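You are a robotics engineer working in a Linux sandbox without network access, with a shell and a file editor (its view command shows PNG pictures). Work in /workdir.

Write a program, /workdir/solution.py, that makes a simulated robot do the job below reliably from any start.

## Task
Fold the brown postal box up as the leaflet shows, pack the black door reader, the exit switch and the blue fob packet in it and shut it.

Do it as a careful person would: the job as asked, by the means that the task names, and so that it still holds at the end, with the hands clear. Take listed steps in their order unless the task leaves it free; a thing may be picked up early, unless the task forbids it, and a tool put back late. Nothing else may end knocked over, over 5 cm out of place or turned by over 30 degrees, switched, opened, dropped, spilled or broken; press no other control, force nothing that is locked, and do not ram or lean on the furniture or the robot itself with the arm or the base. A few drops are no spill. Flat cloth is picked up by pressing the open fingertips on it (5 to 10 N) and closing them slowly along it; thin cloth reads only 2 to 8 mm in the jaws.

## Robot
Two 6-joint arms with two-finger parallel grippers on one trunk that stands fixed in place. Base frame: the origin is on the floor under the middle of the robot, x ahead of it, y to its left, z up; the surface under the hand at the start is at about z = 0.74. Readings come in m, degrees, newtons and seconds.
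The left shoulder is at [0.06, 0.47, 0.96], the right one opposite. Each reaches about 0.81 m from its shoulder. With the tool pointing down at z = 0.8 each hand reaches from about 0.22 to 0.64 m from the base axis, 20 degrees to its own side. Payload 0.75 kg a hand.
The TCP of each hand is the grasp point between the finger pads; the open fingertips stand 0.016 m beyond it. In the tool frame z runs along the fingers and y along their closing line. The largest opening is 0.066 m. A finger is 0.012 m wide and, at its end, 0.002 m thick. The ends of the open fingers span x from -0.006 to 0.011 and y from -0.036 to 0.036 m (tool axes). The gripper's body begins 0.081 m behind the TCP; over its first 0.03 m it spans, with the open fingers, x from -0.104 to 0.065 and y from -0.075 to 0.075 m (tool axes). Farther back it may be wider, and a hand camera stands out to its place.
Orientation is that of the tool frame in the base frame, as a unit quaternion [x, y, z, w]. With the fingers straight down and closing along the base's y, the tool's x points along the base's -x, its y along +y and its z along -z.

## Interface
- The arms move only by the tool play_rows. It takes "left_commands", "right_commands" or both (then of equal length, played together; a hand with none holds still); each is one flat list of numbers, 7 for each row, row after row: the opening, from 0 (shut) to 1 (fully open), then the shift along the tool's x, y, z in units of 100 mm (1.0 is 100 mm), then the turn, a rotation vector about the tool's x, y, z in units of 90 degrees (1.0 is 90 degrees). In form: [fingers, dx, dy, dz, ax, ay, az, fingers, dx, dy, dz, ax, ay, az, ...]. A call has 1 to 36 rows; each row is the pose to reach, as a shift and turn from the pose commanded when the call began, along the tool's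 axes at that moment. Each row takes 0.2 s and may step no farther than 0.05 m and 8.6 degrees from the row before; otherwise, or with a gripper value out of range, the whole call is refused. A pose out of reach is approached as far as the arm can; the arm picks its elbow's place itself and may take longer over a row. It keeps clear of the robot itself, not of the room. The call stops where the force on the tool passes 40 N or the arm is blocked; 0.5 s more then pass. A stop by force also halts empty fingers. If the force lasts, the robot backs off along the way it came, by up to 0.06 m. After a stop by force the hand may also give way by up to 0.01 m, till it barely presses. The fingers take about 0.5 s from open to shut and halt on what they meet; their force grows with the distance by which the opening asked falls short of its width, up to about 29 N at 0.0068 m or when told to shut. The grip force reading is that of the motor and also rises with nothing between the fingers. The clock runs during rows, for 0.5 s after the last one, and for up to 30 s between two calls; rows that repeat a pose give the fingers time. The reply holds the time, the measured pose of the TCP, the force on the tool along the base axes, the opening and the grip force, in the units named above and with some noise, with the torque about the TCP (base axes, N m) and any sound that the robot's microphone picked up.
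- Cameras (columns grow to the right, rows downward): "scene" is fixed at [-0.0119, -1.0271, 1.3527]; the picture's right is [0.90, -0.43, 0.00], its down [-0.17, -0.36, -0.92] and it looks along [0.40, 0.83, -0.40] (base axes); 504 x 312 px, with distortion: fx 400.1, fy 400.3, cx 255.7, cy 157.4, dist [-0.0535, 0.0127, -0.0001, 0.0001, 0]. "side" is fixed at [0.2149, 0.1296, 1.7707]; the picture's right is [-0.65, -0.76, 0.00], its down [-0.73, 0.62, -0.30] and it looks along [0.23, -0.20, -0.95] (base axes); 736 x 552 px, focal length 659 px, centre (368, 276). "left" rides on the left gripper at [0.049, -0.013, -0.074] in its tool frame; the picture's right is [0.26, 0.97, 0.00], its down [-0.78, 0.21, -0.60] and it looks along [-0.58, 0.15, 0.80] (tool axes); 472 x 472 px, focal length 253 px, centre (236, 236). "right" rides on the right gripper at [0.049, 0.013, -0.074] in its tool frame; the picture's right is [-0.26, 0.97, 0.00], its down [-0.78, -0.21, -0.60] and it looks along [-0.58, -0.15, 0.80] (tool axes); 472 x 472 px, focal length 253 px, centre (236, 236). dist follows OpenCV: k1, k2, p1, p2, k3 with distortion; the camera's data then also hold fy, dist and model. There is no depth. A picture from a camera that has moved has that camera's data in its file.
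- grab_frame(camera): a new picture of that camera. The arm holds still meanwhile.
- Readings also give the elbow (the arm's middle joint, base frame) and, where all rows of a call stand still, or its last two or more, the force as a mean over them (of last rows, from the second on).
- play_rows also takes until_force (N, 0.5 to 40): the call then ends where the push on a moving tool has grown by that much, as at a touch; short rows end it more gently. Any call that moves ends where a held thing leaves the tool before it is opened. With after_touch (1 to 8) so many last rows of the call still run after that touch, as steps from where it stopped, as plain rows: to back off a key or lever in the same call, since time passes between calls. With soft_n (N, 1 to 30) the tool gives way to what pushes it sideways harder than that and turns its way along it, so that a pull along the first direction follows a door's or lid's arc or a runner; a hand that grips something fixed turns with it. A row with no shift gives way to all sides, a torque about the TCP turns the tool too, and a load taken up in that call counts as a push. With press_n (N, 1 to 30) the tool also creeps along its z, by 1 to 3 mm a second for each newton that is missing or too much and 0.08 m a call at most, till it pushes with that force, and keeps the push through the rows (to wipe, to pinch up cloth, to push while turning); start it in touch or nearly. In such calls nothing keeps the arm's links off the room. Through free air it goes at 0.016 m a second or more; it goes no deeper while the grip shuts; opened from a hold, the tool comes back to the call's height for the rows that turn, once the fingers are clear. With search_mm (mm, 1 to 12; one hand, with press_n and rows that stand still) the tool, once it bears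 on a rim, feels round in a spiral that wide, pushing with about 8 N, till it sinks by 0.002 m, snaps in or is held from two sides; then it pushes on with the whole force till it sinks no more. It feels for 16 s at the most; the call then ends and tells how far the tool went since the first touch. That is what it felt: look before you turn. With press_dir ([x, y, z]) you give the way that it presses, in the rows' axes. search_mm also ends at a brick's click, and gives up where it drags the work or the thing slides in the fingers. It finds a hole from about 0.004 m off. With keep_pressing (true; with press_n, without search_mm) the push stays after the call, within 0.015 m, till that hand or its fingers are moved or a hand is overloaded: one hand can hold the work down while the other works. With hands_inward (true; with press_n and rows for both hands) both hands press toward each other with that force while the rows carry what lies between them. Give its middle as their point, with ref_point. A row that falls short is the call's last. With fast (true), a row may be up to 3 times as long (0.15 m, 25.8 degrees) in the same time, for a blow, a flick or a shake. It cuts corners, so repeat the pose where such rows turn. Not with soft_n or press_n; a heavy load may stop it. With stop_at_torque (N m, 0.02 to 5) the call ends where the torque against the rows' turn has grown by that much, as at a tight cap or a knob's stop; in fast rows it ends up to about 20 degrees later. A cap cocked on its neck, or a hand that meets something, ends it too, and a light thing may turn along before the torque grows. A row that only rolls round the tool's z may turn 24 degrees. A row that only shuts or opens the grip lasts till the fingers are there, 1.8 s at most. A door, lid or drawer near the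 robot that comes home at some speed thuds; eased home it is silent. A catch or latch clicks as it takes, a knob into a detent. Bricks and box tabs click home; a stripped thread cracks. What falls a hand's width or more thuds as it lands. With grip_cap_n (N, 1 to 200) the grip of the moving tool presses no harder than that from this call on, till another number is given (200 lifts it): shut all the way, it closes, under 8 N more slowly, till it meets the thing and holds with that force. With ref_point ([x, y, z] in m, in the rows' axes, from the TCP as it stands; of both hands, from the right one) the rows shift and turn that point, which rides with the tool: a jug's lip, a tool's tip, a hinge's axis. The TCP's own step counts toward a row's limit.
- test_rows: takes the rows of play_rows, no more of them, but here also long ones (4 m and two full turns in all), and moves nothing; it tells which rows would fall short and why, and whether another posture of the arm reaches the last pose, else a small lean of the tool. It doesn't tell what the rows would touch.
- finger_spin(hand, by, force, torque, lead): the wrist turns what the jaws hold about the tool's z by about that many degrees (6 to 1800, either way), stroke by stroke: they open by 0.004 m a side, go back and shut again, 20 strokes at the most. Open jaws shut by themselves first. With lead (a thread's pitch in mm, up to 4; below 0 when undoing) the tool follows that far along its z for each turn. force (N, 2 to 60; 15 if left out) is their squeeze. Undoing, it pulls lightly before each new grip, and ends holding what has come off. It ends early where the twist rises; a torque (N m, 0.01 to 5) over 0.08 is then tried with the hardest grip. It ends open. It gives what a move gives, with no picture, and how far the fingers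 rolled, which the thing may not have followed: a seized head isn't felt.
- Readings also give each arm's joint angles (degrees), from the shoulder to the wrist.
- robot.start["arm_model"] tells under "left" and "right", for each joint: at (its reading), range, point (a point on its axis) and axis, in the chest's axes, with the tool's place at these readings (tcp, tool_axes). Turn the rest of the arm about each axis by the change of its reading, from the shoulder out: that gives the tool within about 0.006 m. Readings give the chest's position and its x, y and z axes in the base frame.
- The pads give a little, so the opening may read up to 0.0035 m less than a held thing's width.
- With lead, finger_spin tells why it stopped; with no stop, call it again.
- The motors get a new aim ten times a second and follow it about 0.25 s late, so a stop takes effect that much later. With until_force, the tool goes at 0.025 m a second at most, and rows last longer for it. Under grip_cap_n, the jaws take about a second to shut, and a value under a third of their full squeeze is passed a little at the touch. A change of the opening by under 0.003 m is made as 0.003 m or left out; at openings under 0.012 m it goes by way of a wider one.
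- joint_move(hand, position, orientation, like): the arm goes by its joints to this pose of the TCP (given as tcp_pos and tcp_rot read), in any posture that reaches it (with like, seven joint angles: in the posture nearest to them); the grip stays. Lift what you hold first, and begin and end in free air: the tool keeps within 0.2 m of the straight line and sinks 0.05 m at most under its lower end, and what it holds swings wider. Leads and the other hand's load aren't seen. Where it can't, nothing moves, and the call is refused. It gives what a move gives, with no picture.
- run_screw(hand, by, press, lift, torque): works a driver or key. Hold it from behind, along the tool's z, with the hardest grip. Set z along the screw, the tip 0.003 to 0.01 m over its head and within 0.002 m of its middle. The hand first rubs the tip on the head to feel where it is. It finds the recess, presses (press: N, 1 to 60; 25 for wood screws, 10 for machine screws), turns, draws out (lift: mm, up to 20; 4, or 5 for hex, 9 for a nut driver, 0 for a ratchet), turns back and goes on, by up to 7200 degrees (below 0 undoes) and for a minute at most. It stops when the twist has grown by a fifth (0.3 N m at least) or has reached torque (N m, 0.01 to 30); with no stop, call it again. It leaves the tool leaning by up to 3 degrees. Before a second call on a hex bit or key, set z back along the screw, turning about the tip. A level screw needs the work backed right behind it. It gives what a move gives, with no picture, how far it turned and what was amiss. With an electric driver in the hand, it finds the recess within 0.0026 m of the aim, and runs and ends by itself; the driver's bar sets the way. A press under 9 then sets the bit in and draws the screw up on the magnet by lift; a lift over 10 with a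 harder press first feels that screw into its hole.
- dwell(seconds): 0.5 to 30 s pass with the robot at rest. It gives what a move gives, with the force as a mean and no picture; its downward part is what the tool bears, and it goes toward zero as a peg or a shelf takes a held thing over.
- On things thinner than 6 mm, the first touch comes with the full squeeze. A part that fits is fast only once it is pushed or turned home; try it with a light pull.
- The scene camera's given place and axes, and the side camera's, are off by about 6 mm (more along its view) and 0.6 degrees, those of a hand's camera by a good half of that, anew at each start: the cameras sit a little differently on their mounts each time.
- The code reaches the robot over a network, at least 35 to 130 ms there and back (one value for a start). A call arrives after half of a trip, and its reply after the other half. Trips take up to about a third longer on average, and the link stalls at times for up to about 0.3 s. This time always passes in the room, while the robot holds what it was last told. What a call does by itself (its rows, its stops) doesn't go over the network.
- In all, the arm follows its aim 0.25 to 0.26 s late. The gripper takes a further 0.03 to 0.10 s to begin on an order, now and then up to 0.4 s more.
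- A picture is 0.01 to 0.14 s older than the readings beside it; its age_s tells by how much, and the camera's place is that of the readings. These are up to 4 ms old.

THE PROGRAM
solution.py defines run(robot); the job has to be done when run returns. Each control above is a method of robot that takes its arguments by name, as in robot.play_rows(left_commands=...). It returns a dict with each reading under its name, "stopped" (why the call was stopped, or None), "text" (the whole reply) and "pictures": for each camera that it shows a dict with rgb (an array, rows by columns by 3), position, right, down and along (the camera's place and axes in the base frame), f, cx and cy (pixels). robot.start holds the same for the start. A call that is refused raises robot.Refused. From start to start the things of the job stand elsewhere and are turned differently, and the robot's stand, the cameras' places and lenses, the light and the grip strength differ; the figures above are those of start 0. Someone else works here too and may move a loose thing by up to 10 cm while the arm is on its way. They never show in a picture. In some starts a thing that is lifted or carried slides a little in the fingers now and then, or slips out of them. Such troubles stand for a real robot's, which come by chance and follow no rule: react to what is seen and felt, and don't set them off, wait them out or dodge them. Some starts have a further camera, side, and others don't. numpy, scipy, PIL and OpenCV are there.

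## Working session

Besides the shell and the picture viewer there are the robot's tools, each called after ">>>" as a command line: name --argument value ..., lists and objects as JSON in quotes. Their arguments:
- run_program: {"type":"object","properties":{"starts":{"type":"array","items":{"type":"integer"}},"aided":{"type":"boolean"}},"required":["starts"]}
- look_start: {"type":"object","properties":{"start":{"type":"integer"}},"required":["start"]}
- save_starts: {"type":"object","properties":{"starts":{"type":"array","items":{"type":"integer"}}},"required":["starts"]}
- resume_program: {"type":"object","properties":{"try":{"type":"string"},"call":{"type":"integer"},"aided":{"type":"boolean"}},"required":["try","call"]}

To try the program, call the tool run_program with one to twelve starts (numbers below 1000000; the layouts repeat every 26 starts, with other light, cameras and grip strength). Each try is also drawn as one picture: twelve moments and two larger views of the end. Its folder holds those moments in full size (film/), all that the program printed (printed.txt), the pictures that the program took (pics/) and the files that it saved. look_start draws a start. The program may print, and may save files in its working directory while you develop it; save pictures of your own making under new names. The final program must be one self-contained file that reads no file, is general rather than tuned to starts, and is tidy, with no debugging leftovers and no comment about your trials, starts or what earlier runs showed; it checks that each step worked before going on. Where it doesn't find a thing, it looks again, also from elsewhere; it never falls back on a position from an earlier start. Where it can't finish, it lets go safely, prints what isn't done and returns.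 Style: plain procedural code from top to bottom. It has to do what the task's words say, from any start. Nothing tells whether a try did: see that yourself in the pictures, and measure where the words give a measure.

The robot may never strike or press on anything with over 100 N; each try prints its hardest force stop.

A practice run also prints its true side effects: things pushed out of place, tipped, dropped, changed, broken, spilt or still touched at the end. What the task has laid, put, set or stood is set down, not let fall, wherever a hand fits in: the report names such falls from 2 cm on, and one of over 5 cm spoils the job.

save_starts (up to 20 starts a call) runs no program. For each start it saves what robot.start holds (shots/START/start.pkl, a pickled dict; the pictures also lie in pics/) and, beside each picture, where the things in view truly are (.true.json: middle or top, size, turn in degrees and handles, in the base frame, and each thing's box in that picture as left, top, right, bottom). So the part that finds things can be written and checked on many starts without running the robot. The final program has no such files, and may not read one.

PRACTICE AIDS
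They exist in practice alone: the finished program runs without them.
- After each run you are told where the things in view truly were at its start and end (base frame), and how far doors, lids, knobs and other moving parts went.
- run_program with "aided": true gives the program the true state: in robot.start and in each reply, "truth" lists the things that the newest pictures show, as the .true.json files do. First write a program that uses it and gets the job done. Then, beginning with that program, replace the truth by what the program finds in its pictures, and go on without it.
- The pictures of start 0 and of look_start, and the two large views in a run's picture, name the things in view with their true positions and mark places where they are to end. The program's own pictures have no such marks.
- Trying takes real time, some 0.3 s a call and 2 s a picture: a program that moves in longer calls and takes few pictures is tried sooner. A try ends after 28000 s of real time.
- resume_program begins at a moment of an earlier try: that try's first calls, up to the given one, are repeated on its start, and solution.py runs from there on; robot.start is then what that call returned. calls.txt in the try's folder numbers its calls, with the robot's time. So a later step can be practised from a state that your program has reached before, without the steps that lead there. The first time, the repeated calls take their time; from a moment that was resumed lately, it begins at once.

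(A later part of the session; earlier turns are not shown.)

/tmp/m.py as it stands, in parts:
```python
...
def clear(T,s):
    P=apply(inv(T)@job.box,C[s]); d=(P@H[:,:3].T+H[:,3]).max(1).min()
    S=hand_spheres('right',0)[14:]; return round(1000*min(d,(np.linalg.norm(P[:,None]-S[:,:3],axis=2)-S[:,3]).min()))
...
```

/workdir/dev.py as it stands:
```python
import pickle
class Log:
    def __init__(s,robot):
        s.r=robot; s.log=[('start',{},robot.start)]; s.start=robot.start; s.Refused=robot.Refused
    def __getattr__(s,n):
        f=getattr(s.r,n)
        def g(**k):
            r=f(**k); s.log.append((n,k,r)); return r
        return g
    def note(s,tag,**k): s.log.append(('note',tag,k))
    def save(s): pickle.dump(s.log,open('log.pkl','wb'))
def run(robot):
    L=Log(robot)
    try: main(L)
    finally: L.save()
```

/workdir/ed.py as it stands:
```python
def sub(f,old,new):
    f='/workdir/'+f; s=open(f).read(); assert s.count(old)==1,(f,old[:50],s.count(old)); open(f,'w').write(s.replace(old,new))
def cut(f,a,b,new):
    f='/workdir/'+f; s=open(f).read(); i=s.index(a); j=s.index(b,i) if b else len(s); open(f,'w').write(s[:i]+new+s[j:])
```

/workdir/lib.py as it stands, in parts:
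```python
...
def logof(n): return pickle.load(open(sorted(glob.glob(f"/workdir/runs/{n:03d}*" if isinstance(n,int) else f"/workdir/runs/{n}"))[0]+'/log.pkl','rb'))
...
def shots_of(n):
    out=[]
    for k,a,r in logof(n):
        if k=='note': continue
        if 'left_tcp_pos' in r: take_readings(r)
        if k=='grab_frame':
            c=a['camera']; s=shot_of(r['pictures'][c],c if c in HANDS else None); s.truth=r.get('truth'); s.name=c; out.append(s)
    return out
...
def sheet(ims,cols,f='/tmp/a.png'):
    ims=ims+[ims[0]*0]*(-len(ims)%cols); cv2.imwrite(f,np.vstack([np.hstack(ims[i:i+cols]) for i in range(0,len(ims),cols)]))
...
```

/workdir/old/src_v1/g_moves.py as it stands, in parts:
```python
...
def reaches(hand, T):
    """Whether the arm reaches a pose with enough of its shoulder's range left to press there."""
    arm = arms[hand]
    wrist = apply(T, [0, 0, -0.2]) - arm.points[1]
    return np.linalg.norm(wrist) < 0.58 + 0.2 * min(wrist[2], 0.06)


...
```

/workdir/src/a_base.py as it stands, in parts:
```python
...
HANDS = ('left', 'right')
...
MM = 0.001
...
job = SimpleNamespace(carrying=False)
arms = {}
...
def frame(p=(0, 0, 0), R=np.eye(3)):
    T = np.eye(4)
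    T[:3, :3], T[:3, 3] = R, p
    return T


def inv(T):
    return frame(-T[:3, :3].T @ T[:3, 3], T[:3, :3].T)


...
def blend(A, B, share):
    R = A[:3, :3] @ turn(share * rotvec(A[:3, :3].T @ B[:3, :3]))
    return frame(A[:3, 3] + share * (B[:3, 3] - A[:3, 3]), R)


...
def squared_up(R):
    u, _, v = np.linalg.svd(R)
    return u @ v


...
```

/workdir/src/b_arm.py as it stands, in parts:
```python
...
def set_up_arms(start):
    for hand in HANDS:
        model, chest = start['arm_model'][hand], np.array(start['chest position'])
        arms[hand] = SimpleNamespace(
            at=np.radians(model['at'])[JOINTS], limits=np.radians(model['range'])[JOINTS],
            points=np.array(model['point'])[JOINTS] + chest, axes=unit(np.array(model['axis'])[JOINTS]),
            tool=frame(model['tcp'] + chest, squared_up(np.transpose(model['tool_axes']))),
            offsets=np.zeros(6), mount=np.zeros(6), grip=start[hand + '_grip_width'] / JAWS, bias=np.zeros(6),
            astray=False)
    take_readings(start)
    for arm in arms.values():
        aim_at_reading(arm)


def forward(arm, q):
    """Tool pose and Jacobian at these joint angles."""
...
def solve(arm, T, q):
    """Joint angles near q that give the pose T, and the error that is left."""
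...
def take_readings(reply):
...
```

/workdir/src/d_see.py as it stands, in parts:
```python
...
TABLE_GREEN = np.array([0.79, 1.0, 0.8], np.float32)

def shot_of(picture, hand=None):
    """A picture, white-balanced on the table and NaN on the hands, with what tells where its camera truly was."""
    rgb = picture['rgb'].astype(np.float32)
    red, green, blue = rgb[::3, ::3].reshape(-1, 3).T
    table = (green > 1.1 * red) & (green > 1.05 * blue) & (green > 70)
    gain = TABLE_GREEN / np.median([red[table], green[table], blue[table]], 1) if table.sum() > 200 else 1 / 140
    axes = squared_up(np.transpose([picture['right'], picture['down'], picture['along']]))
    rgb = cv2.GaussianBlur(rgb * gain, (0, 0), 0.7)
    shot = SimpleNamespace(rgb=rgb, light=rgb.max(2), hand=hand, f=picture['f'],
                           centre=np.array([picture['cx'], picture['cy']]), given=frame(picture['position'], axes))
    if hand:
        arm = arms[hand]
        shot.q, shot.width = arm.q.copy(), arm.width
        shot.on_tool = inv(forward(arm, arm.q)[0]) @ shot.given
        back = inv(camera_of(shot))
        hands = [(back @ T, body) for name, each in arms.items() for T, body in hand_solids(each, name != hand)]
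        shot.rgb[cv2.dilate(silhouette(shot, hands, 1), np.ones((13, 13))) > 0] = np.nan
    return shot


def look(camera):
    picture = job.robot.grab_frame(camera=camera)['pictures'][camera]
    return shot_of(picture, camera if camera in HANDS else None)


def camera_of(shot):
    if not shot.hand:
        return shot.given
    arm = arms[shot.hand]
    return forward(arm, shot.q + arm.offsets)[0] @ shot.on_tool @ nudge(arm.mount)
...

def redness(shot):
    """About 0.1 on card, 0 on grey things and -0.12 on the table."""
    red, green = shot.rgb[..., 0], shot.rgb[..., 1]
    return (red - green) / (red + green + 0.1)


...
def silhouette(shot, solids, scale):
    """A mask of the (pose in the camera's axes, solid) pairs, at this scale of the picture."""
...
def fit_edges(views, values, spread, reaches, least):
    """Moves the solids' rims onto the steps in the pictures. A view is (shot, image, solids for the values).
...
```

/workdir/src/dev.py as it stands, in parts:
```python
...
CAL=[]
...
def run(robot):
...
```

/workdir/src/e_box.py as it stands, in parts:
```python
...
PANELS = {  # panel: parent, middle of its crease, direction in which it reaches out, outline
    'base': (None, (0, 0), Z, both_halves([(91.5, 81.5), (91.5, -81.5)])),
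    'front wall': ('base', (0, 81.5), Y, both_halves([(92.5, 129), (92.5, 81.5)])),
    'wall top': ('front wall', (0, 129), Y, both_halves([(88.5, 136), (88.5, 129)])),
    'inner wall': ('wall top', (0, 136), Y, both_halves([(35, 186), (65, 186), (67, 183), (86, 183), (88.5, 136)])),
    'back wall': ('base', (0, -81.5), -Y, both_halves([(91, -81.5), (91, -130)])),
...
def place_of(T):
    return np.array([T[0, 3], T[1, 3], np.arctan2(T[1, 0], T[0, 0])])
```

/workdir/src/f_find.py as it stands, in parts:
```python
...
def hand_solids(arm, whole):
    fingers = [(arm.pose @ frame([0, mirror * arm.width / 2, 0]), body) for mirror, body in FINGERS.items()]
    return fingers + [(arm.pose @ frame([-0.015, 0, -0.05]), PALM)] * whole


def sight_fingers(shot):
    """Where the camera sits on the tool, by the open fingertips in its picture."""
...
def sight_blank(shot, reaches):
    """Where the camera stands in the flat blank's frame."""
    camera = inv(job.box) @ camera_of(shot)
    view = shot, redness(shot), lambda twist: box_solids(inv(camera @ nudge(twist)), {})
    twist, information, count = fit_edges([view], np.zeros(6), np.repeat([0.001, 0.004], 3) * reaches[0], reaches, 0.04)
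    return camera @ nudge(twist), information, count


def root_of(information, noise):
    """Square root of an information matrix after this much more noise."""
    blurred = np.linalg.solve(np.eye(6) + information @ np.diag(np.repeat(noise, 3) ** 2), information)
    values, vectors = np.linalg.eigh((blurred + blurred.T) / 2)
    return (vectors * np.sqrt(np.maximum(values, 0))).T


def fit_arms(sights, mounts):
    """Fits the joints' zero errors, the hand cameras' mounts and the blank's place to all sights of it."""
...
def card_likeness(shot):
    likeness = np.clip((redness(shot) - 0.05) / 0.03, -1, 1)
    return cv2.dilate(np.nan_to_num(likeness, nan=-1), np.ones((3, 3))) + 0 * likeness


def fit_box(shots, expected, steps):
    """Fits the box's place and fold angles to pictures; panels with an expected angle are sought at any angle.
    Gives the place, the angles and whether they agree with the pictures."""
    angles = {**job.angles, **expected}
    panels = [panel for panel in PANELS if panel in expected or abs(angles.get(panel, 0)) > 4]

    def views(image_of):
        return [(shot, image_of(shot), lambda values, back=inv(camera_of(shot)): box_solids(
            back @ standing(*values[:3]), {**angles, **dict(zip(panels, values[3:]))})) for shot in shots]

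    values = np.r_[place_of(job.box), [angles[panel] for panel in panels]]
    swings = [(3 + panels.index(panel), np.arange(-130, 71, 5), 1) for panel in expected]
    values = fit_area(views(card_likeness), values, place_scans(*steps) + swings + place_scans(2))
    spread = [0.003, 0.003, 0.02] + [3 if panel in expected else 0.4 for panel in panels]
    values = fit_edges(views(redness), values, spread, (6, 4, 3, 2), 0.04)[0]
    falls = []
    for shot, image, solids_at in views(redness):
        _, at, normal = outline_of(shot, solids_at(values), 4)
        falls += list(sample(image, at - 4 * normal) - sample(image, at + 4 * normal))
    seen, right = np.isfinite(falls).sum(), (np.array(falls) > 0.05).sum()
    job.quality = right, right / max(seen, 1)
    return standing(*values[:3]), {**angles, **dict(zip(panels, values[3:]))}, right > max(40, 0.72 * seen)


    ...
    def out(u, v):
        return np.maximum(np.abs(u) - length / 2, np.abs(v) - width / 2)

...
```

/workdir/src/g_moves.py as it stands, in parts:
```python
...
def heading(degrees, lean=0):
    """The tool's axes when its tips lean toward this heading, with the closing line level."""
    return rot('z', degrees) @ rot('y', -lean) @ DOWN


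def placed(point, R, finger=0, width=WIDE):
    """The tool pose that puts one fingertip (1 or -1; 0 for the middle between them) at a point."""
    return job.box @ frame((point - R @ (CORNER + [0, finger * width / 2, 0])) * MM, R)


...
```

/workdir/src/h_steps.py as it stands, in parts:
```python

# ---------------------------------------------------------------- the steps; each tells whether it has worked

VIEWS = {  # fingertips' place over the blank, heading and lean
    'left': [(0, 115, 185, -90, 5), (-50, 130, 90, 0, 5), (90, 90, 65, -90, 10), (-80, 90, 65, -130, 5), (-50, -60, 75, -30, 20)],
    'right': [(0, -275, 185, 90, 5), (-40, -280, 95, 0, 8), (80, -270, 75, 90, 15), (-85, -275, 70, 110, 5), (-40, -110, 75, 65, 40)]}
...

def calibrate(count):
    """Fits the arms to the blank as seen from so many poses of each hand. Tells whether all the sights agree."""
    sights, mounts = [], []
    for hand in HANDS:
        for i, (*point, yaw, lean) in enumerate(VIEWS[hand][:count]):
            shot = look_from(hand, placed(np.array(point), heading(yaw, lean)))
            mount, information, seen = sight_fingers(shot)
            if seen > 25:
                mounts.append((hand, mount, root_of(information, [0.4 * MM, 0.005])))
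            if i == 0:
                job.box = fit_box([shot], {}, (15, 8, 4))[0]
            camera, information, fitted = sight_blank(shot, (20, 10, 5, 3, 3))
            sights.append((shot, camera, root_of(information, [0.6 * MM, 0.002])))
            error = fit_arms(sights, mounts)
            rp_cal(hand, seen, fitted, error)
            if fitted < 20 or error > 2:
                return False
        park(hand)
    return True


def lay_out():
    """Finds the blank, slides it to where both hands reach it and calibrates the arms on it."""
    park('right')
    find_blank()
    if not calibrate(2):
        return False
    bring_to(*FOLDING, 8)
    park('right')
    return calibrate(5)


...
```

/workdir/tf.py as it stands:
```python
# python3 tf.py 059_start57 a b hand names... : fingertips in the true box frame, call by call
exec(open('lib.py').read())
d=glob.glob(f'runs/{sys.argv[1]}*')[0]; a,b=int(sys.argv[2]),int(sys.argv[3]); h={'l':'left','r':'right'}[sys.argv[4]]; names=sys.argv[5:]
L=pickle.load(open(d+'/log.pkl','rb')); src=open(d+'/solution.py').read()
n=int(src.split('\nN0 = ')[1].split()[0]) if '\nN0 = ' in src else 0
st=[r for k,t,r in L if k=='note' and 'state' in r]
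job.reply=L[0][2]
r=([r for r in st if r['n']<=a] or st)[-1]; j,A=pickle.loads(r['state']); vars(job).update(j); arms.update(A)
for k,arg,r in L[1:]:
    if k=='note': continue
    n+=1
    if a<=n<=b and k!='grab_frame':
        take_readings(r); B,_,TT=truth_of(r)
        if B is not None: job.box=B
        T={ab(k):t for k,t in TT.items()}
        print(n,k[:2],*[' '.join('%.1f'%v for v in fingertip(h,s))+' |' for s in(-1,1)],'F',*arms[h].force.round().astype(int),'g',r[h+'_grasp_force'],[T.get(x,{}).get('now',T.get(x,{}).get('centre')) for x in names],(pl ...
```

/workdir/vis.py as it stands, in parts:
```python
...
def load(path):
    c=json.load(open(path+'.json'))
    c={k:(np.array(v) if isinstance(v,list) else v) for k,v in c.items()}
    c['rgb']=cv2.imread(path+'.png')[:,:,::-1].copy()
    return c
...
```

View /tmp/a.png

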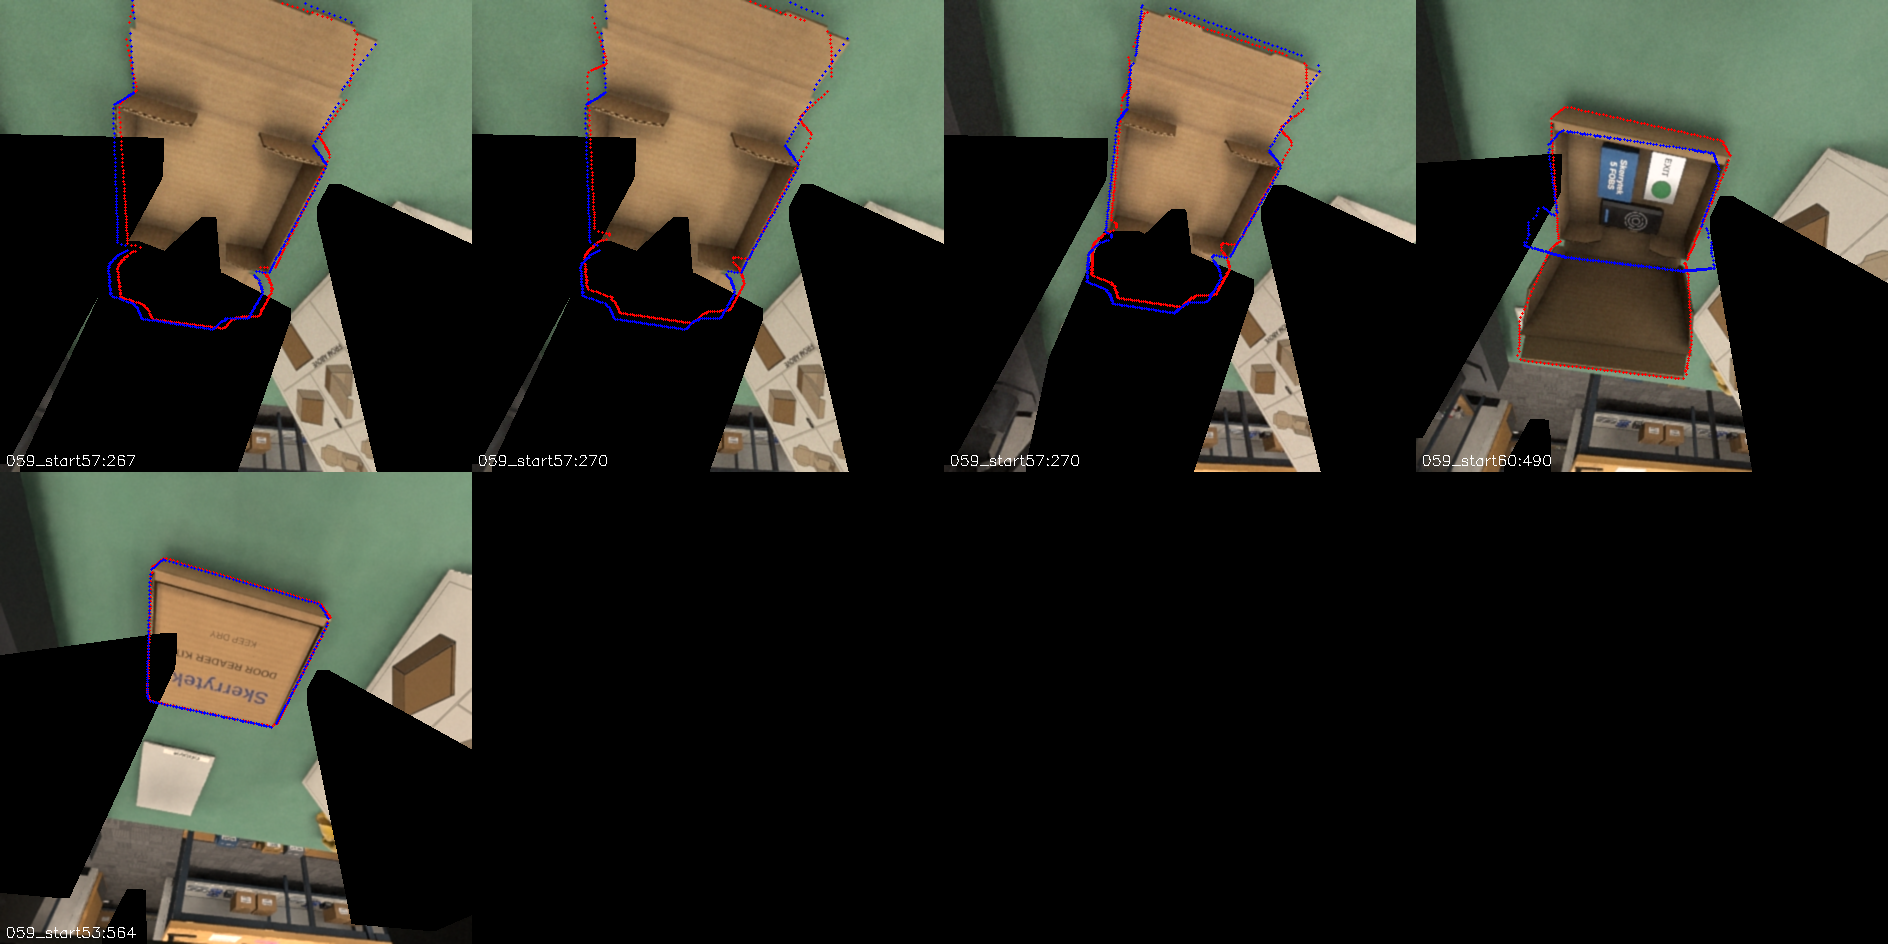

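```bash
cd /workdir
cat > cv.py <<'E'
# python3 cv.py run : replay the calibrations offline
exec(open('lib.py').read())
def replay(d,show=()):
    L=logof(d); job.box=np.eye(4); job.angles={p:0 for p in PANELS if p!='base'}; arms.clear(); set_up_arms(L[0][2]); n=0; out=[]
    for k,a,r in L[1:]:
        if k=='note':
            continue
        n+=1
        if 'left_tcp_pos' in r: take_readings(r)
        if k=='grab_frame': out.append((n,a['camera'],r,job.reply))
    return out
if __name__=='__main__':
    ims=[]
    for d,ns in (('059_start52',(8,12,47)),('059_start55',(47,)),('059_start62',(47,)),('059_start53',(39,))):
        for n,c,r,rep in replay(d):
            if min(abs(n-m) for m in ns)<=0: 
                im=r['pictures'][c]['rgb'][...,::-1].copy(); cv2.putText(im,f'{d} {n}',(5,465),0,.5,(255,255,255)); ims.append(im)
        print([n for n,*_ in replay(d)][:14])
    sheet(ims,3)
E
python3 cv.py; python3 - <<'E'
import pickle
L=pickle.load(open('/workdir/layouts.pkl','rb')); print(type(L)); 
for k in list(L)[:26]: print(k, str(L[k])[:150] if isinstance(L,dict) else '')
E
```

```text
[4, 7, 10, 14, 17, 26, 34, 38, 41, 44, 47, 52, 55, 58]
[4, 7, 10, 14, 17, 26, 34, 38, 41, 44, 47, 52, 55, 58]
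[4, 7, 10, 14, 17, 26, 34, 38, 41, 44, 47, 52, 55, 58]
[4, 7, 10, 14, 17, 26, 30, 33, 36, 39, 42, 46, 49, 52]
<class 'dict'>
0 {'brown postal box': {'name': 'brown postal box', 'centre': [0.5, 0.2, 0.741], 'size': [0.183, 0.163, 0.003], 'yaw': -180.0, 'tilt': 0, 'foot_top_z': 
1 {'brown postal box': {'name': 'brown postal box', 'centre': [0.35, 0.15, 0.741], 'size': [0.183, 0.163, 0.003], 'yaw': -180.0, 'tilt': 0, 'foot_top_z'
2 {'brown postal box': {'name': 'brown postal box', 'centre': [0.4, 0.2, 0.741], 'size': [0.183, 0.163, 0.003], 'yaw': -180.0, 'tilt': 0, 'foot_top_z': 
3 {'brown postal box': {'name': 'brown postal box', 'centre': [0.45, 0.05, 0.741], 'size': [0.183, 0.163, 0.003], 'yaw': -180.0, 'tilt': 0, 'foot_top_z'
4 {'brown postal box': {'name': 'brown postal box', 'centre': [0.35, 0.1, 0.741], 'size': [0.183, 0.163, 0.003], 'yaw': -180.0, 'tilt': 0, 'foot_top_z':
5 {'brown postal box': {'name': 'brown postal box', 'centre': [0.35, 0.15, 0.741], 'size': [0.183, 0.163, 0.003], 'yaw': -180.0, 'tilt': 0, 'foot_top_z'
6 {'brown postal box': {'name': 'brown postal box', 'centre': [0.45, 0.1, 0.741], 'size': [0.183, 0.163, 0.003], 'yaw': -180.0, 'tilt': 0, 'foot_top_z':
7 {'brown postal box': {'name': 'brown postal box', 'centre': [0.35, 0.1, 0.741], 'size': [0.183, 0.163, 0.003], 'yaw': -180.0, 'tilt': 0, 'foot_top_z':
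8 {'brown postal box': {'name': 'brown postal box', 'centre': [0.35, 0.05, 0.741], 'size': [0.183, 0.163, 0.003], 'yaw': -180.0, 'tilt': 0, 'foot_top_z'
9 {'brown postal box': {'name': 'brown postal box', 'centre': [0.4, 0.15, 0.741], 'size': [0.183, 0.163, 0.003], 'yaw': -180.0, 'tilt': 0, 'foot_top_z':
10 {'brown postal box': {'name': 'brown postal box', 'centre': [0.45, 0.15, 0.741], 'size': [0.183, 0.163, 0.003], 'yaw': -180.0, 'tilt': 0, 'foot_top_z'
11 {'brown postal box': {'name': 'brown postal box', 'centre': [0.395, 0.096, 0.741], 'size': [0.183, 0.163, 0.003], 'yaw': 180.0, 'tilt': 0, 'foot_top_z
12 {'brown postal box': {'name': 'brown postal box', 'centre': [0.5, 0.2, 0.741], 'size': [0.183, 0.163, 0.003], 'yaw': -180.0, 'tilt': 0, 'foot_top_z': 
13 {'brown postal box': {'name': 'brown postal box', 'centre': [0.4, 0.1, 0.741], 'size': [0.183, 0.163, 0.003], 'yaw': -180.0, 'tilt': 0, 'foot_top_z': 
14 {'brown postal box': {'name': 'brown postal box', 'centre': [0.45, 0.1, 0.741], 'size': [0.183, 0.163, 0.003], 'yaw': -180.0, 'tilt': 0, 'foot_top_z':
15 {'brown postal box': {'name': 'brown postal box', 'centre': [0.5, 0.2, 0.741], 'size': [0.183, 0.163, 0.003], 'yaw': -180.0, 'tilt': 0, 'foot_top_z': 
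16 {'brown postal box': {'name': 'brown postal box', 'centre': [0.45, 0.1, 0.741], 'size': [0.183, 0.163, 0.003], 'yaw': -180.0, 'tilt': 0, 'foot_top_z':
17 {'brown postal box': {'name': 'brown postal box', 'centre': [0.4, 0.15, 0.741], 'size': [0.183, 0.163, 0.003], 'yaw': -180.0, 'tilt': 0, 'foot_top_z':
18 {'brown postal box': {'name': 'brown postal box', 'centre': [0.4, 0.2, 0.741], 'size': [0.183, 0.163, 0.003], 'yaw': -180.0, 'tilt': 0, 'foot_top_z': 
19 {'brown postal box': {'name': 'brown postal box', 'centre': [0.45, 0.05, 0.741], 'size': [0.183, 0.163, 0.003], 'yaw': -180.0, 'tilt': 0, 'foot_top_z'
20 {'brown postal box': {'name': 'brown postal box', 'centre': [0.45, 0.05, 0.741], 'size': [0.183, 0.163, 0.003], 'yaw': -180.0, 'tilt': 0, 'foot_top_z'
21 {'brown postal box': {'name': 'brown postal box', 'centre': [0.5, 0.2, 0.741], 'size': [0.183, 0.163, 0.003], 'yaw': -180.0, 'tilt': 0, 'foot_top_z': 
22 {'brown postal box': {'name': 'brown postal box', 'centre': [0.45, 0.15, 0.741], 'size': [0.183, 0.163, 0.003], 'yaw': -180.0, 'tilt': 0, 'foot_top_z'
23 {'brown postal box': {'name': 'brown postal box', 'centre': [0.45, 0.05, 0.741], 'size': [0.183, 0.163, 0.003], 'yaw': -180.0, 'tilt': 0, 'foot_top_z'
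24 {'brown postal box': {'name': 'brown postal box', 'centre': [0.35, 0.05, 0.741], 'size': [0.183, 0.163, 0.003], 'yaw': -180.0, 'tilt': 0, 'foot_top_z'
25 {'brown postal box': {'name': 'brown postal box', 'centre': [0.4, 0.1, 0.741], 'size': [0.183, 0.163, 0.003], 'yaw': -180.0, 'tilt': 0, 'foot_top_z': 
```

View /tmp/a.png

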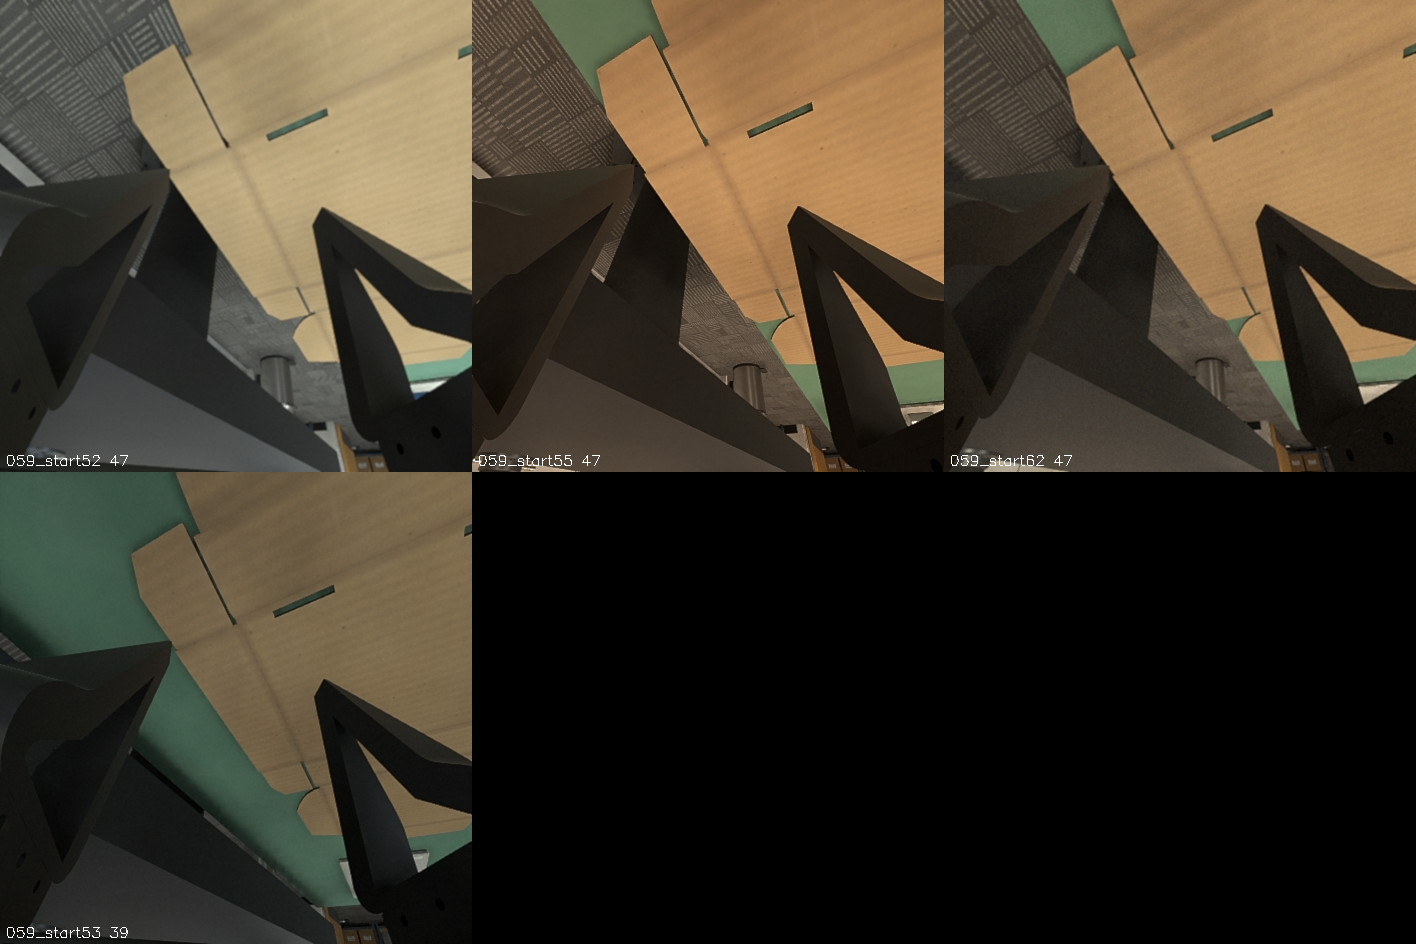

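```bash
cd /workdir; cat > /tmp/c.py <<'E'
exec(open('cv.py').read().split("if __name__")[0])
ims=[]
for d,ns in (('059_start52',(7,44)),('059_start55',(47,)),('059_start60',(464,))):
    for n,c,r,rep in replay(d):
        if n in ns:
            take_readings(rep); s=shot_of(r['pictures'][c],None); R,G,B=s.rgb.transpose(2,0,1)
            for im in ((R-G)/(R+G+.1)*4+.5,(R-B)/(R+B+.1)*2.5+.1,(R-(G+B)/2)/(R+(G+B)/2+.1)*3.3+.3):
                ims.append(cv2.resize(cv2.applyColorMap((im.clip(0,1)*255).astype(np.uint8),cv2.COLORMAP_TURBO),None,fx=.7,fy=.7,interpolation=cv2.INTER_AREA))
sheet(ims,6)
E
python3 /tmp/c.py
```

```text
(no output)
```

View /tmp/a.png

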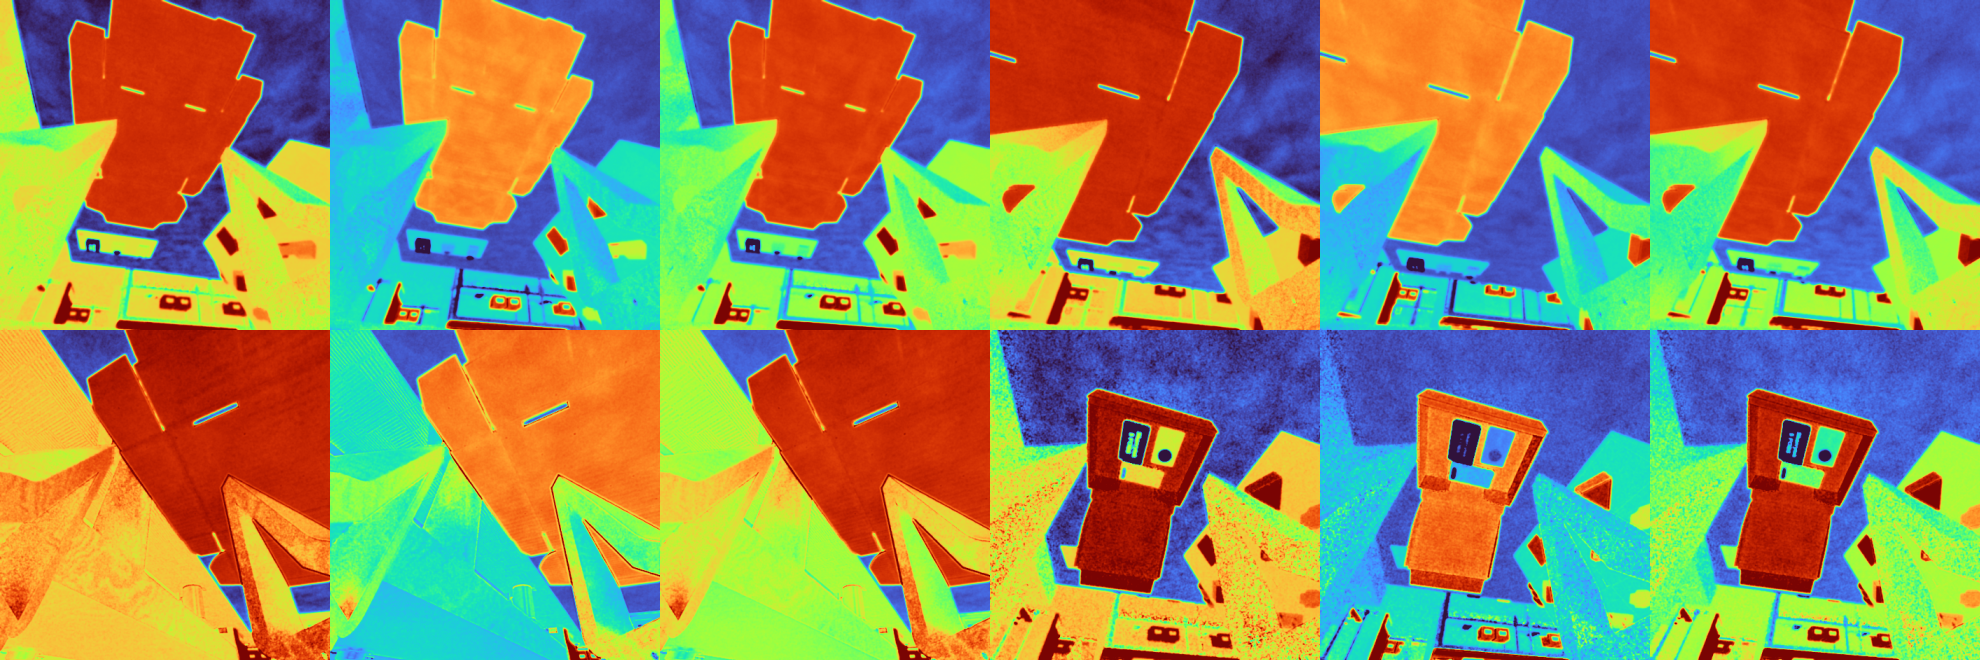

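```bash
cd /workdir; cp -r src old/src_v2; cat ev.py; python3 - <<'E'
from ed import *
sub('src/d_see.py','''def shot_of(picture, hand=None):
    """A picture, white-balanced on the table and NaN on the hands, with what tells where its camera truly was."""
    rgb = picture['rgb'].astype(np.float32)
    red, green, blue = rgb[::3, ::3].reshape(-1, 3).T
    table = (green > 1.1 * red) & (green > 1.05 * blue) & (green > 70)
    gain = TABLE_GREEN / np.median([red[table], green[table], blue[table]], 1) if table.sum() > 200 else 1 / 140
    axes = squared_up(np.transpose([picture['right'], picture['down'], picture['along']]))
    rgb = cv2.GaussianBlur(rgb * gain, (0, 0), 0.7)
    shot = SimpleNamespace(rgb=rgb, light=rgb.max(2), hand=hand, f=picture['f'],
                           centre=np.array([picture['cx'], picture['cy']]), given=frame(picture['position'], axes))
    if hand:
        arm = arms[hand]
        shot.q, shot.width = arm.q.copy(), arm.width
        shot.on_tool = inv(forward(arm, arm.q)[0]) @ shot.given
        back = inv(camera_of(shot))
        hands = [(back @ T, body) for name, each in arms.items() for T, body in hand_solids(each, name != hand)]
        shot.rgb[cv2.dilate(silhouette(shot, hands, 1), np.ones((13, 13))) > 0] = np.nan
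    return shot


def look(camera):
    picture = job.robot.grab_frame(camera=camera)['pictures'][camera]
    return shot_of(picture, camera if camera in HANDS else None)


def camera_of(shot):
    if not shot.hand:
        return shot.given
''','''def shot_of(picture, hand):
    """A hand camera's picture, white-balanced on the table and NaN on the hands, with what tells where it was taken."""
    arm, rgb = arms[hand], picture['rgb'].astype(np.float32)
    red, green, blue = rgb[::3, ::3].reshape(-1, 3).T
    table = (green > 1.1 * red) & (green > 1.05 * blue) & (green > 70)
    if table.sum() > 1000:
        arm.gain = TABLE_GREEN / np.median([red[table], green[table], blue[table]], 1)
    rgb = cv2.GaussianBlur(rgb * arm.gain, (0, 0), 0.7)
    given = frame(picture['position'], squared_up(np.transpose([picture['right'], picture['down'], picture['along']])))
    shot = SimpleNamespace(rgb=rgb, light=rgb.max(2), hand=hand, f=picture['f'], centre=np.array([picture['cx'], picture['cy']]),
                           q=arm.q.copy(), width=arm.width, on_tool=inv(forward(arm, arm.q)[0]) @ given)
    back = inv(camera_of(shot))
    hands = [(back @ T, body) for name, each in arms.items() for T, body in hand_solids(each, name != hand)]
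    shot.rgb[cv2.dilate(silhouette(shot, hands, 1), np.ones((13, 13))) > 0] = np.nan
    return shot


def look(hand):
    return shot_of(job.robot.grab_frame(camera=hand)['pictures'][hand], hand)


def camera_of(shot):
''')
cut('src/d_see.py','def redness(shot):','\n\n# ------','''def warmth(shot):
    """About 0.27 on card, under 0.1 on grey things and 0 on the table."""
    red, blue = shot.rgb[..., 0], shot.rgb[..., 2]
    return (red - blue) / (red + blue + 0.1)
''')
sub('src/a_base.py',"            astray=False)","            astray=False, gain=1 / 140)")
sub('src/f_find.py',"view = shot, redness(shot), lambda twist","view = shot, shot.rgb[..., 0] - shot.rgb[..., 2], lambda twist")
sub('src/f_find.py',"* reaches[0], reaches, 0.04)","* reaches[0], reaches, 0.1)")
sub('src/f_find.py',"np.clip((redness(shot) - 0.05) / 0.03, -1, 1)","np.clip((warmth(shot) - 0.18) / 0.05, -1, 1)")
sub('src/f_find.py',"fit_edges(views(redness), values, spread, (6, 4, 3, 2), 0.04)","fit_edges(views(warmth), values, spread, (6, 4, 3, 2), 0.05)")
sub('src/f_find.py',"in views(redness):","in views(warmth):")
sub('src/f_find.py',"(np.array(falls) > 0.05).sum()","(np.array(falls) > 0.08).sum()")
cut('src/h_steps.py','def calibrate(count):','def lay_out','''def calibrate(count):
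    """Fits the arms to the blank as seen from so many poses of each hand. Tells whether enough of the sights agree."""
    sights, mounts = [], []
    for hand in HANDS:
        for i, (*point, yaw, lean) in enumerate(VIEWS[hand][:count]):
            shot = look_from(hand, placed(np.array(point), heading(yaw, lean)))
            mount, information, seen = sight_fingers(shot)
            if seen > 70:
                mounts.append((hand, mount, root_of(information, [0.4 * MM, 0.005])))
            if i == 0:
                job.box = fit_box([shot], {}, (15, 8, 4))[0]
            camera, information, fitted = sight_blank(shot, (20, 10, 5, 3, 3))
            sights.append((shot, camera, root_of(information, [0.6 * MM, 0.002])))
            error = fit_arms(sights, mounts)
            rp_cal(hand, seen, fitted, error)
            if fitted < 40 or error > 1.5:
                sights.pop()
                fit_arms(sights, mounts)
        park(hand)
    return all(sum(shot.hand == hand for shot, _, _ in sights) > 0.7 * count for hand in HANDS)


''')
E
cat > cr.py <<'E'
# python3 cr.py run... : replay the first long calibration offline
exec(open('lib.py').read())
for d in sys.argv[1:]:
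  for dd in sorted(glob.glob(f'runs/{d}*')):
    L=logof(dd[5:]); seq=[]; rep=L[0][2]; n=0; starts=[]
    for k,a,r in L[1:]:
        if k=='note':
            if a=='fit_box' and r['steps']==(15,8,4) and r['shots'][0]['hand']=='left': starts.append((len(seq)-1,r))
            continue
        n+=1
        if 'left_tcp_pos' in r: rep=r
        if k=='grab_frame': seq.append((n,a['camera'],r,rep))
    i0,note=starts[1]; j,A=pickle.loads(note['state']); vars(job).update(j); arms.update(A)
    for a in arms.values(): a.gain=getattr(a,'gain',1/140)
    it=iter(seq[i0:]); CAL=[]; last={}
    def look_from(hand,T):
        n,c,r,rep=next(it); last['r']=r
        if c!=hand or len(CAL)==4 and len(starts)>2: raise StopIteration
        take_readings(rep); return shot_of(r['pictures'][c],c)
    park=lambda h:None
    def rp_cal(hand,seen,fitted,error): CAL.append(f'{seen}/{fitted}/{error:.1f}')
    try: ok=calibrate(5)
    except StopIteration: ok=None
    print(dd[5:],ok,*CAL,(place_of(job.box)*[1000,1000,57.3]).round(1))
    m=[r for k,t,r in L if k=='note' and t=='mark' and r['name']=='s0']
    if m:
        j,A=pickle.loads(m[0]['state']); out=[]
        for h,p,R in (('left',(110,0,0),heading(-90,5)),('left',(-110,0,0),heading(-90,5)),('left',(0,150,0),heading(0)),('right',(100,-240,0),heading(90,9)),('right',(0,-300,0),heading(0,5))):
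            T=placed(np.array(p),R); q=arms[h].q
            for s in np.linspace(.1,1,10): q=solve(arms[h],blend(forward(arms[h],arms[h].q)[0],T,s),q)[0]
            q=q-arms[h].offsets
            out.append(((inv(j['box'])@forward(A[h],q+A[h].offsets)[0])[:3,3]-(inv(job.box)@T)[:3,3])*1000)
        print('    old-new',*[o.round(1) for o in out])
E
python3 cr.py 059 054
```

```text
# python3 ev.py run... : offline check of fit_box on logged notes
exec(open('lib.py').read()); import time
rows=[]
for d in sys.argv[1:]:
  for d in sorted(glob.glob(f'runs/{d}*')):
    L=pickle.load(open(d+'/log.pkl','rb'))
    for k,t,r in L:
        if k!='note' or t!='fit_box': continue
        S=unpack(r); B,A,T=truth_of(r)
        if B is None or r['steps'][0]==15: continue
        job.angles={p:job.angles.get(p,0) for p in PANELS if p!='base'}
        job.angles.update({p:v for p,v in A.items() if p not in r['expected'] and abs(v-job.angles[p])>3})
        t0=time.time(); place,ang,ok=fit_box(S,r['expected'],r['steps']); t0=time.time()-t0
        off=(place_of(place)-place_of(B))*[1000,1000,57.3]
        bad=job.quality[1]<0.9 or np.abs(off*[1,1,2]).max()>2.5 or not ok or any(abs(ang[p]-A[p])>4 for p in r['expected'] if p in A)
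        rows.append([*off,t0])
        if bad or '-v' in sys.argv: print(d[5:],r['n'],off.round(1),*[f'{ab(p)}={ang[p]:.0f}({A.get(p,np.nan):.0f})' for p in r['expected']],np.round(job.quality,3),'' if ok else 'NO')
rows=np.array(rows); print(len(rows),'median abs',np.median(np.abs(rows),0),'p90',np.percentile(np.abs(rows),90,axis=0))Traceback (most recent call last):
  File "<stdin>", line 58, in <module>
  File "/workdir/ed.py", line 2, in sub
    f='/workdir/'+f; s=open(f).read(); assert s.count(old)==1,(f,old[:50],s.count(old)); open(f,'w').write(s.replace(old,new))
                                              ^^^^^^^^^^^^^^^
AssertionError: ('/workdir/src/a_base.py', '            astray=False)', 0)
Traceback (most recent call last):
  File "/workdir/cr.py", line 22, in <module>
    try: ok=calibrate(5)
            ~~~~~~~~~^^^
  File "<string>", line 1040, in calibrate
  File "<string>", line 564, in fit_box
  File "<string>", line 559, in views
  File "<string>", line 548, in card_likeness
NameError: name 'redness' is not defined
```

```bash
cd /workdir; python3 - <<'E'
from ed import *
sub('src/b_arm.py',"            astray=False)","            astray=False, gain=1 / 140)")
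sub('src/f_find.py',"view = shot, redness(shot), lambda twist","view = shot, shot.rgb[..., 0] - shot.rgb[..., 2], lambda twist")
sub('src/f_find.py',"* reaches[0], reaches, 0.04)","* reaches[0], reaches, 0.1)")
sub('src/f_find.py',"np.clip((redness(shot) - 0.05) / 0.03, -1, 1)","np.clip((warmth(shot) - 0.18) / 0.05, -1, 1)")
sub('src/f_find.py',"fit_edges(views(redness), values, spread, (6, 4, 3, 2), 0.04)","fit_edges(views(warmth), values, spread, (6, 4, 3, 2), 0.05)")
sub('src/f_find.py',"in views(redness):","in views(warmth):")
sub('src/f_find.py',"(np.array(falls) > 0.05).sum()","(np.array(falls) > 0.08).sum()")
cut('src/h_steps.py','def calibrate(count):','def lay_out','''def calibrate(count):
    """Fits the arms to the blank as seen from so many poses of each hand. Tells whether enough of the sights agree."""
    sights, mounts = [], []
    for hand in HANDS:
        for i, (*point, yaw, lean) in enumerate(VIEWS[hand][:count]):
            shot = look_from(hand, placed(np.array(point), heading(yaw, lean)))
            mount, information, seen = sight_fingers(shot)
            if seen > 70:
                mounts.append((hand, mount, root_of(information, [0.4 * MM, 0.005])))
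            if i == 0:
                job.box = fit_box([shot], {}, (15, 8, 4))[0]
            camera, information, fitted = sight_blank(shot, (20, 10, 5, 3, 3))
            sights.append((shot, camera, root_of(information, [0.6 * MM, 0.002])))
            error = fit_arms(sights, mounts)
            rp_cal(hand, seen, fitted, error)
            if fitted < 40 or error > 1.5:
                sights.pop()
                fit_arms(sights, mounts)
        park(hand)
    return all(sum(shot.hand == hand for shot, _, _ in sights) > 0.7 * count for hand in HANDS)


''')
E
python3 cr.py 059 054
```

```text
059_start52 None 82/270/0.2 82/96/0.4 82/160/0.4 44/121/0.5 [382.8 208.9  -1.2]
059_start53 True 82/268/0.2 82/94/0.5 82/151/0.5 80/121/0.5 82/99/0.8 79/329/0.7 82/93/0.7 82/194/0.7 76/230/0.7 82/155/0.8 [383.4 208.1  -0.2]
    old-new [ 0.1 -0.3 -0.4] [ 0.1  0.1 -0.2] [ 0.2 -0.3 -0.3] [ 0.4  0.7 -0.5] [ 0.4  0.3 -0.5]
059_start55 None 82/266/0.1 82/100/0.5 82/169/0.5 48/124/0.5 [378.7 204.3  -0.9]
059_start57 True 82/263/0.2 82/98/0.5 82/166/0.4 80/114/0.5 82/84/0.6 82/343/0.6 82/92/0.6 82/194/0.7 76/233/0.7 82/139/0.9 [381.1 206.5   1.5]
    old-new [ 0.2 -0.2 -0.3] [ 0.2 -0.3 -0.2] [-0.1 -0.3 -0.2] [-0.   0.5 -1. ] [ 0.3  0.3 -0.8]
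059_start60 True 82/289/0.2 82/102/0.4 82/173/0.4 82/116/0.5 82/108/0.8 82/305/0.8 82/94/0.7 82/194/0.7 82/213/0.7 82/131/0.8 [392.2 195.6  -0.2]
    old-new [ 0.1 -0.4 -0.3] [ 0.2 -0.  -0.2] [ 0.2 -0.3 -0.2] [ 0.2  0.5 -0.4] [ 0.3  0.3 -0.3]
059_start62 None 81/265/0.1 82/97/0.5 82/169/0.5 45/120/0.6 [381.  201.9  -0.2]Traceback (most recent call last):
  File "/workdir/cr.py", line 13, in <module>
    i0,note=starts[1]; j,A=pickle.loads(note['state']); vars(job).update(j); arms.update(A)
            ~~~~~~^^^
IndexError: list index out of range
```

```bash
cd /workdir; cat > /tmp/c.py <<'E'
exec(open('lib.py').read())
for d in ('059_start57','059_start53','059_start60'):
    n=0
    for k,a,r in logof(d)[1:]:
        if k=='note': continue
        n+=1
        t=r.get('text','')
        if 'reach' in t or 'clear' in t or 'short' in t: print(d,n,[l[:230] for l in t.split('\n') if 'reach' in l or 'clear' in l or 'short' in l], r['left_tcp_pos'], r['right_tcp_pos'])
E
python3 /tmp/c.py | head -30; cat dry.py
```

```text
059_start57 80 ["left hand out of reach, approached as far as the arm can: row 8 (row 8: the arm would meet the robot's body; short by 0.004 m and 1.0 degrees)"] [0.2619, 0.1896, 0.7579] [0.3228, -0.3276, 0.975]
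059_start57 81 ["left hand out of reach, approached as far as the arm can: row 2 (row 2: the arm would meet the robot's body; short by 0.006 m and 1.0 degrees)"] [0.2619, 0.1896, 0.7579] [0.3228, -0.3276, 0.975]
059_start57 82 ["left hand out of reach, approached as far as the arm can: row 2 (row 2: the arm would meet the robot's body; short by 0.006 m and 1.0 degrees)"] [0.262, 0.1896, 0.7579] [0.3228, -0.3276, 0.9751]
059_start57 83 ["left hand out of reach, approached as far as the arm can: row 1 (row 1: the arm would meet the robot's body; short by 0.003 m and 0.0 degrees)"] [0.262, 0.1896, 0.7579] [0.3228, -0.3276, 0.9751]
059_start57 100 ["left hand out of reach, approached as far as the arm can: row 9 (row 9: the arm would meet the robot's body; short by 0.006 m and 1.0 degrees)"] [0.2633, 0.1902, 0.7582] [0.323, -0.3277, 0.9755]
059_start57 101 ["left hand out of reach, approached as far as the arm can: row 2 (row 2: the arm would meet the robot's body; short by 0.005 m and 1.0 degrees)"] [0.2633, 0.1902, 0.7582] [0.323, -0.3277, 0.9755]
059_start57 102 ["left hand out of reach, approached as far as the arm can: row 1 (row 1: the arm would meet the robot's body; short by 0.004 m and 1.0 degrees)"] [0.2633, 0.1901, 0.7582] [0.323, -0.3277, 0.9755]
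059_start57 103 ["left hand out of reach, approached as far as the arm can: row 1 (row 1: the arm would meet the robot's body; short by 0.003 m and 1.0 degrees)"] [0.2633, 0.1901, 0.7582] [0.323, -0.3277, 0.9755]
# offline kinematic dry run of the whole job: python3 dry.py LAYOUT
exec(open('lib.py').read()); exec(open('src/dev.py').read())
D=pickle.load(open('layouts.pkl','rb')); L=int(sys.argv[1]); st=pickle.load(open(f'shots/{L}/start.pkl','rb'))
begin(SimpleNamespace(start=st)); job.reply={**st,'stopped':None}
def rp(*a): pass
mark=rp_cal=rp_packed=wait=say=rp
def settle(*a,**k): return True
def bear_down(h,f,load,force): return load
def send(rows,**o): pass
def look(c): return SimpleNamespace(hand=c)
def fit_box(shots,expected,steps): return job.box,{**job.angles,**expected},True
def find_blank(): look_from('left', frame([0.36, 0.18, 1.05], heading(-10, -4))); job.box=standing(*D[L]['brown postal box']['centre'][:2],0)
def calibrate(count):
    for hand in HANDS:
        for *point, yaw, lean in VIEWS[hand][:count]: look_from(hand, placed(np.array(point), heading(yaw, lean)))
        park(hand)
    return True
DONE={}
def holding(name): return True
def find_good(shot,name,near,within):
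    if within<0.1: return None if within<0.05 else standing(*near[:2],np.radians(SLOTS[name][2]))
    t={short(k):v for k,v in D[L].items()}[name]; return standing(*t['centre'][:2],np.radians(t['yaw']),0.748)
GR={k:np.array([(x,y,1.5) for x in np.arange(-140,141,4) for y in np.arange(-323,187,4) if cv2.pointPolygonTest(np.array(v[3],np.float32),(float(x),float(y)),True)>-1])*MM for k,v in PANELS.items()}
GAPS=[]; PG={}
def command_for(arm,q,push):
    arm.q=q.copy(); arm.pose=arm.read=forward(arm,q+arm.offsets)[0]; arm.width=max(arm.grip*JAWS,0.003) if arm.grip>0.01 or WHO()not in('prise','pick') else 0.06 if WHO()=='prise' else 0.044; arm.force=np.array([0,0,30.])
    h='left' if arm is arms['left'] else 'right'; m=np.minimum(q-arm.limits[:,0],arm.limits[:,1]-q)
    GAPS.append((gap(),np.linalg.norm(apply(arm.pose,[0,0,-0.2])-arm.points[1]),np.degrees(m.min()),m.argmin(),abs(np.degrees(q[4])),h,WHO(),(apply(inv(job.box),arm.pose[:3,3])*1000).round()))
    if 'travel' in STACK() or WHO() in('pick','pack'):
        S=hand_spheres(h,arm.width); S[:,:3]=apply(inv(job.box)@arm.pose,S[:,:3]); S=np.delete(S,[0,1,7,8],0); F=folded(job.angles)
        for k,G in GR.items():
            d=round(1000*(np.linalg.norm(apply(F[k],G)[:,None]-S[None,:,:3],axis=2)-S[:,3]).min())
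            if d<6: PG[(WHO(),h[0],abbr(k))]=min(d,PG.get((WHO(),h[0],abbr(k)),99))
    return q
def STACK():
    f=sys._getframe(); o=[]
    while f: o.append(f.f_code.co_name); f=f.f_back
    return o
def WHO(): return next(n for n in STACK() if n not in('STACK','WHO','command_for','plan_rows','move','travel','look_from','<genexpr>','<listcomp>','release'))
first=int(sys.argv[2]) if len(sys.argv)>2 else 0
if first:
    job.box=standing(0.39,0.18,0); job.angles.update({k:90 for k in job.angles}); job.angles.update({'back wall':42,'lid':0,'lid flap':75}); park('left'); park('right'); GAPS.clear(); PG.clear()
for name,step in STEPS[first:]:
    try: step()
    except Trouble as e: print('TROUBLE',e,WHO())
    g=min(GAPS,key=lambda r:r[0]); r=max(GAPS,key=lambda r:r[1]); l=min(GAPS,key=lambda r:r[2]); w=min(GAPS,key=lambda r:r[4])
    print(name,'rows',len(GAPS),'| gap',g[0],g[5:] if g[0]<25 else '','| reach %.3f'%r[1],r[5:] if r[1]>.585 else '','| limit %.0f'%l[2],(l[3],*l[5:]) if l[2]<4 else '','| j5 %.0f'%w[4],w[5:] if w[4]<10 else '',PG); GAPS.clear(); PG.clear()
```

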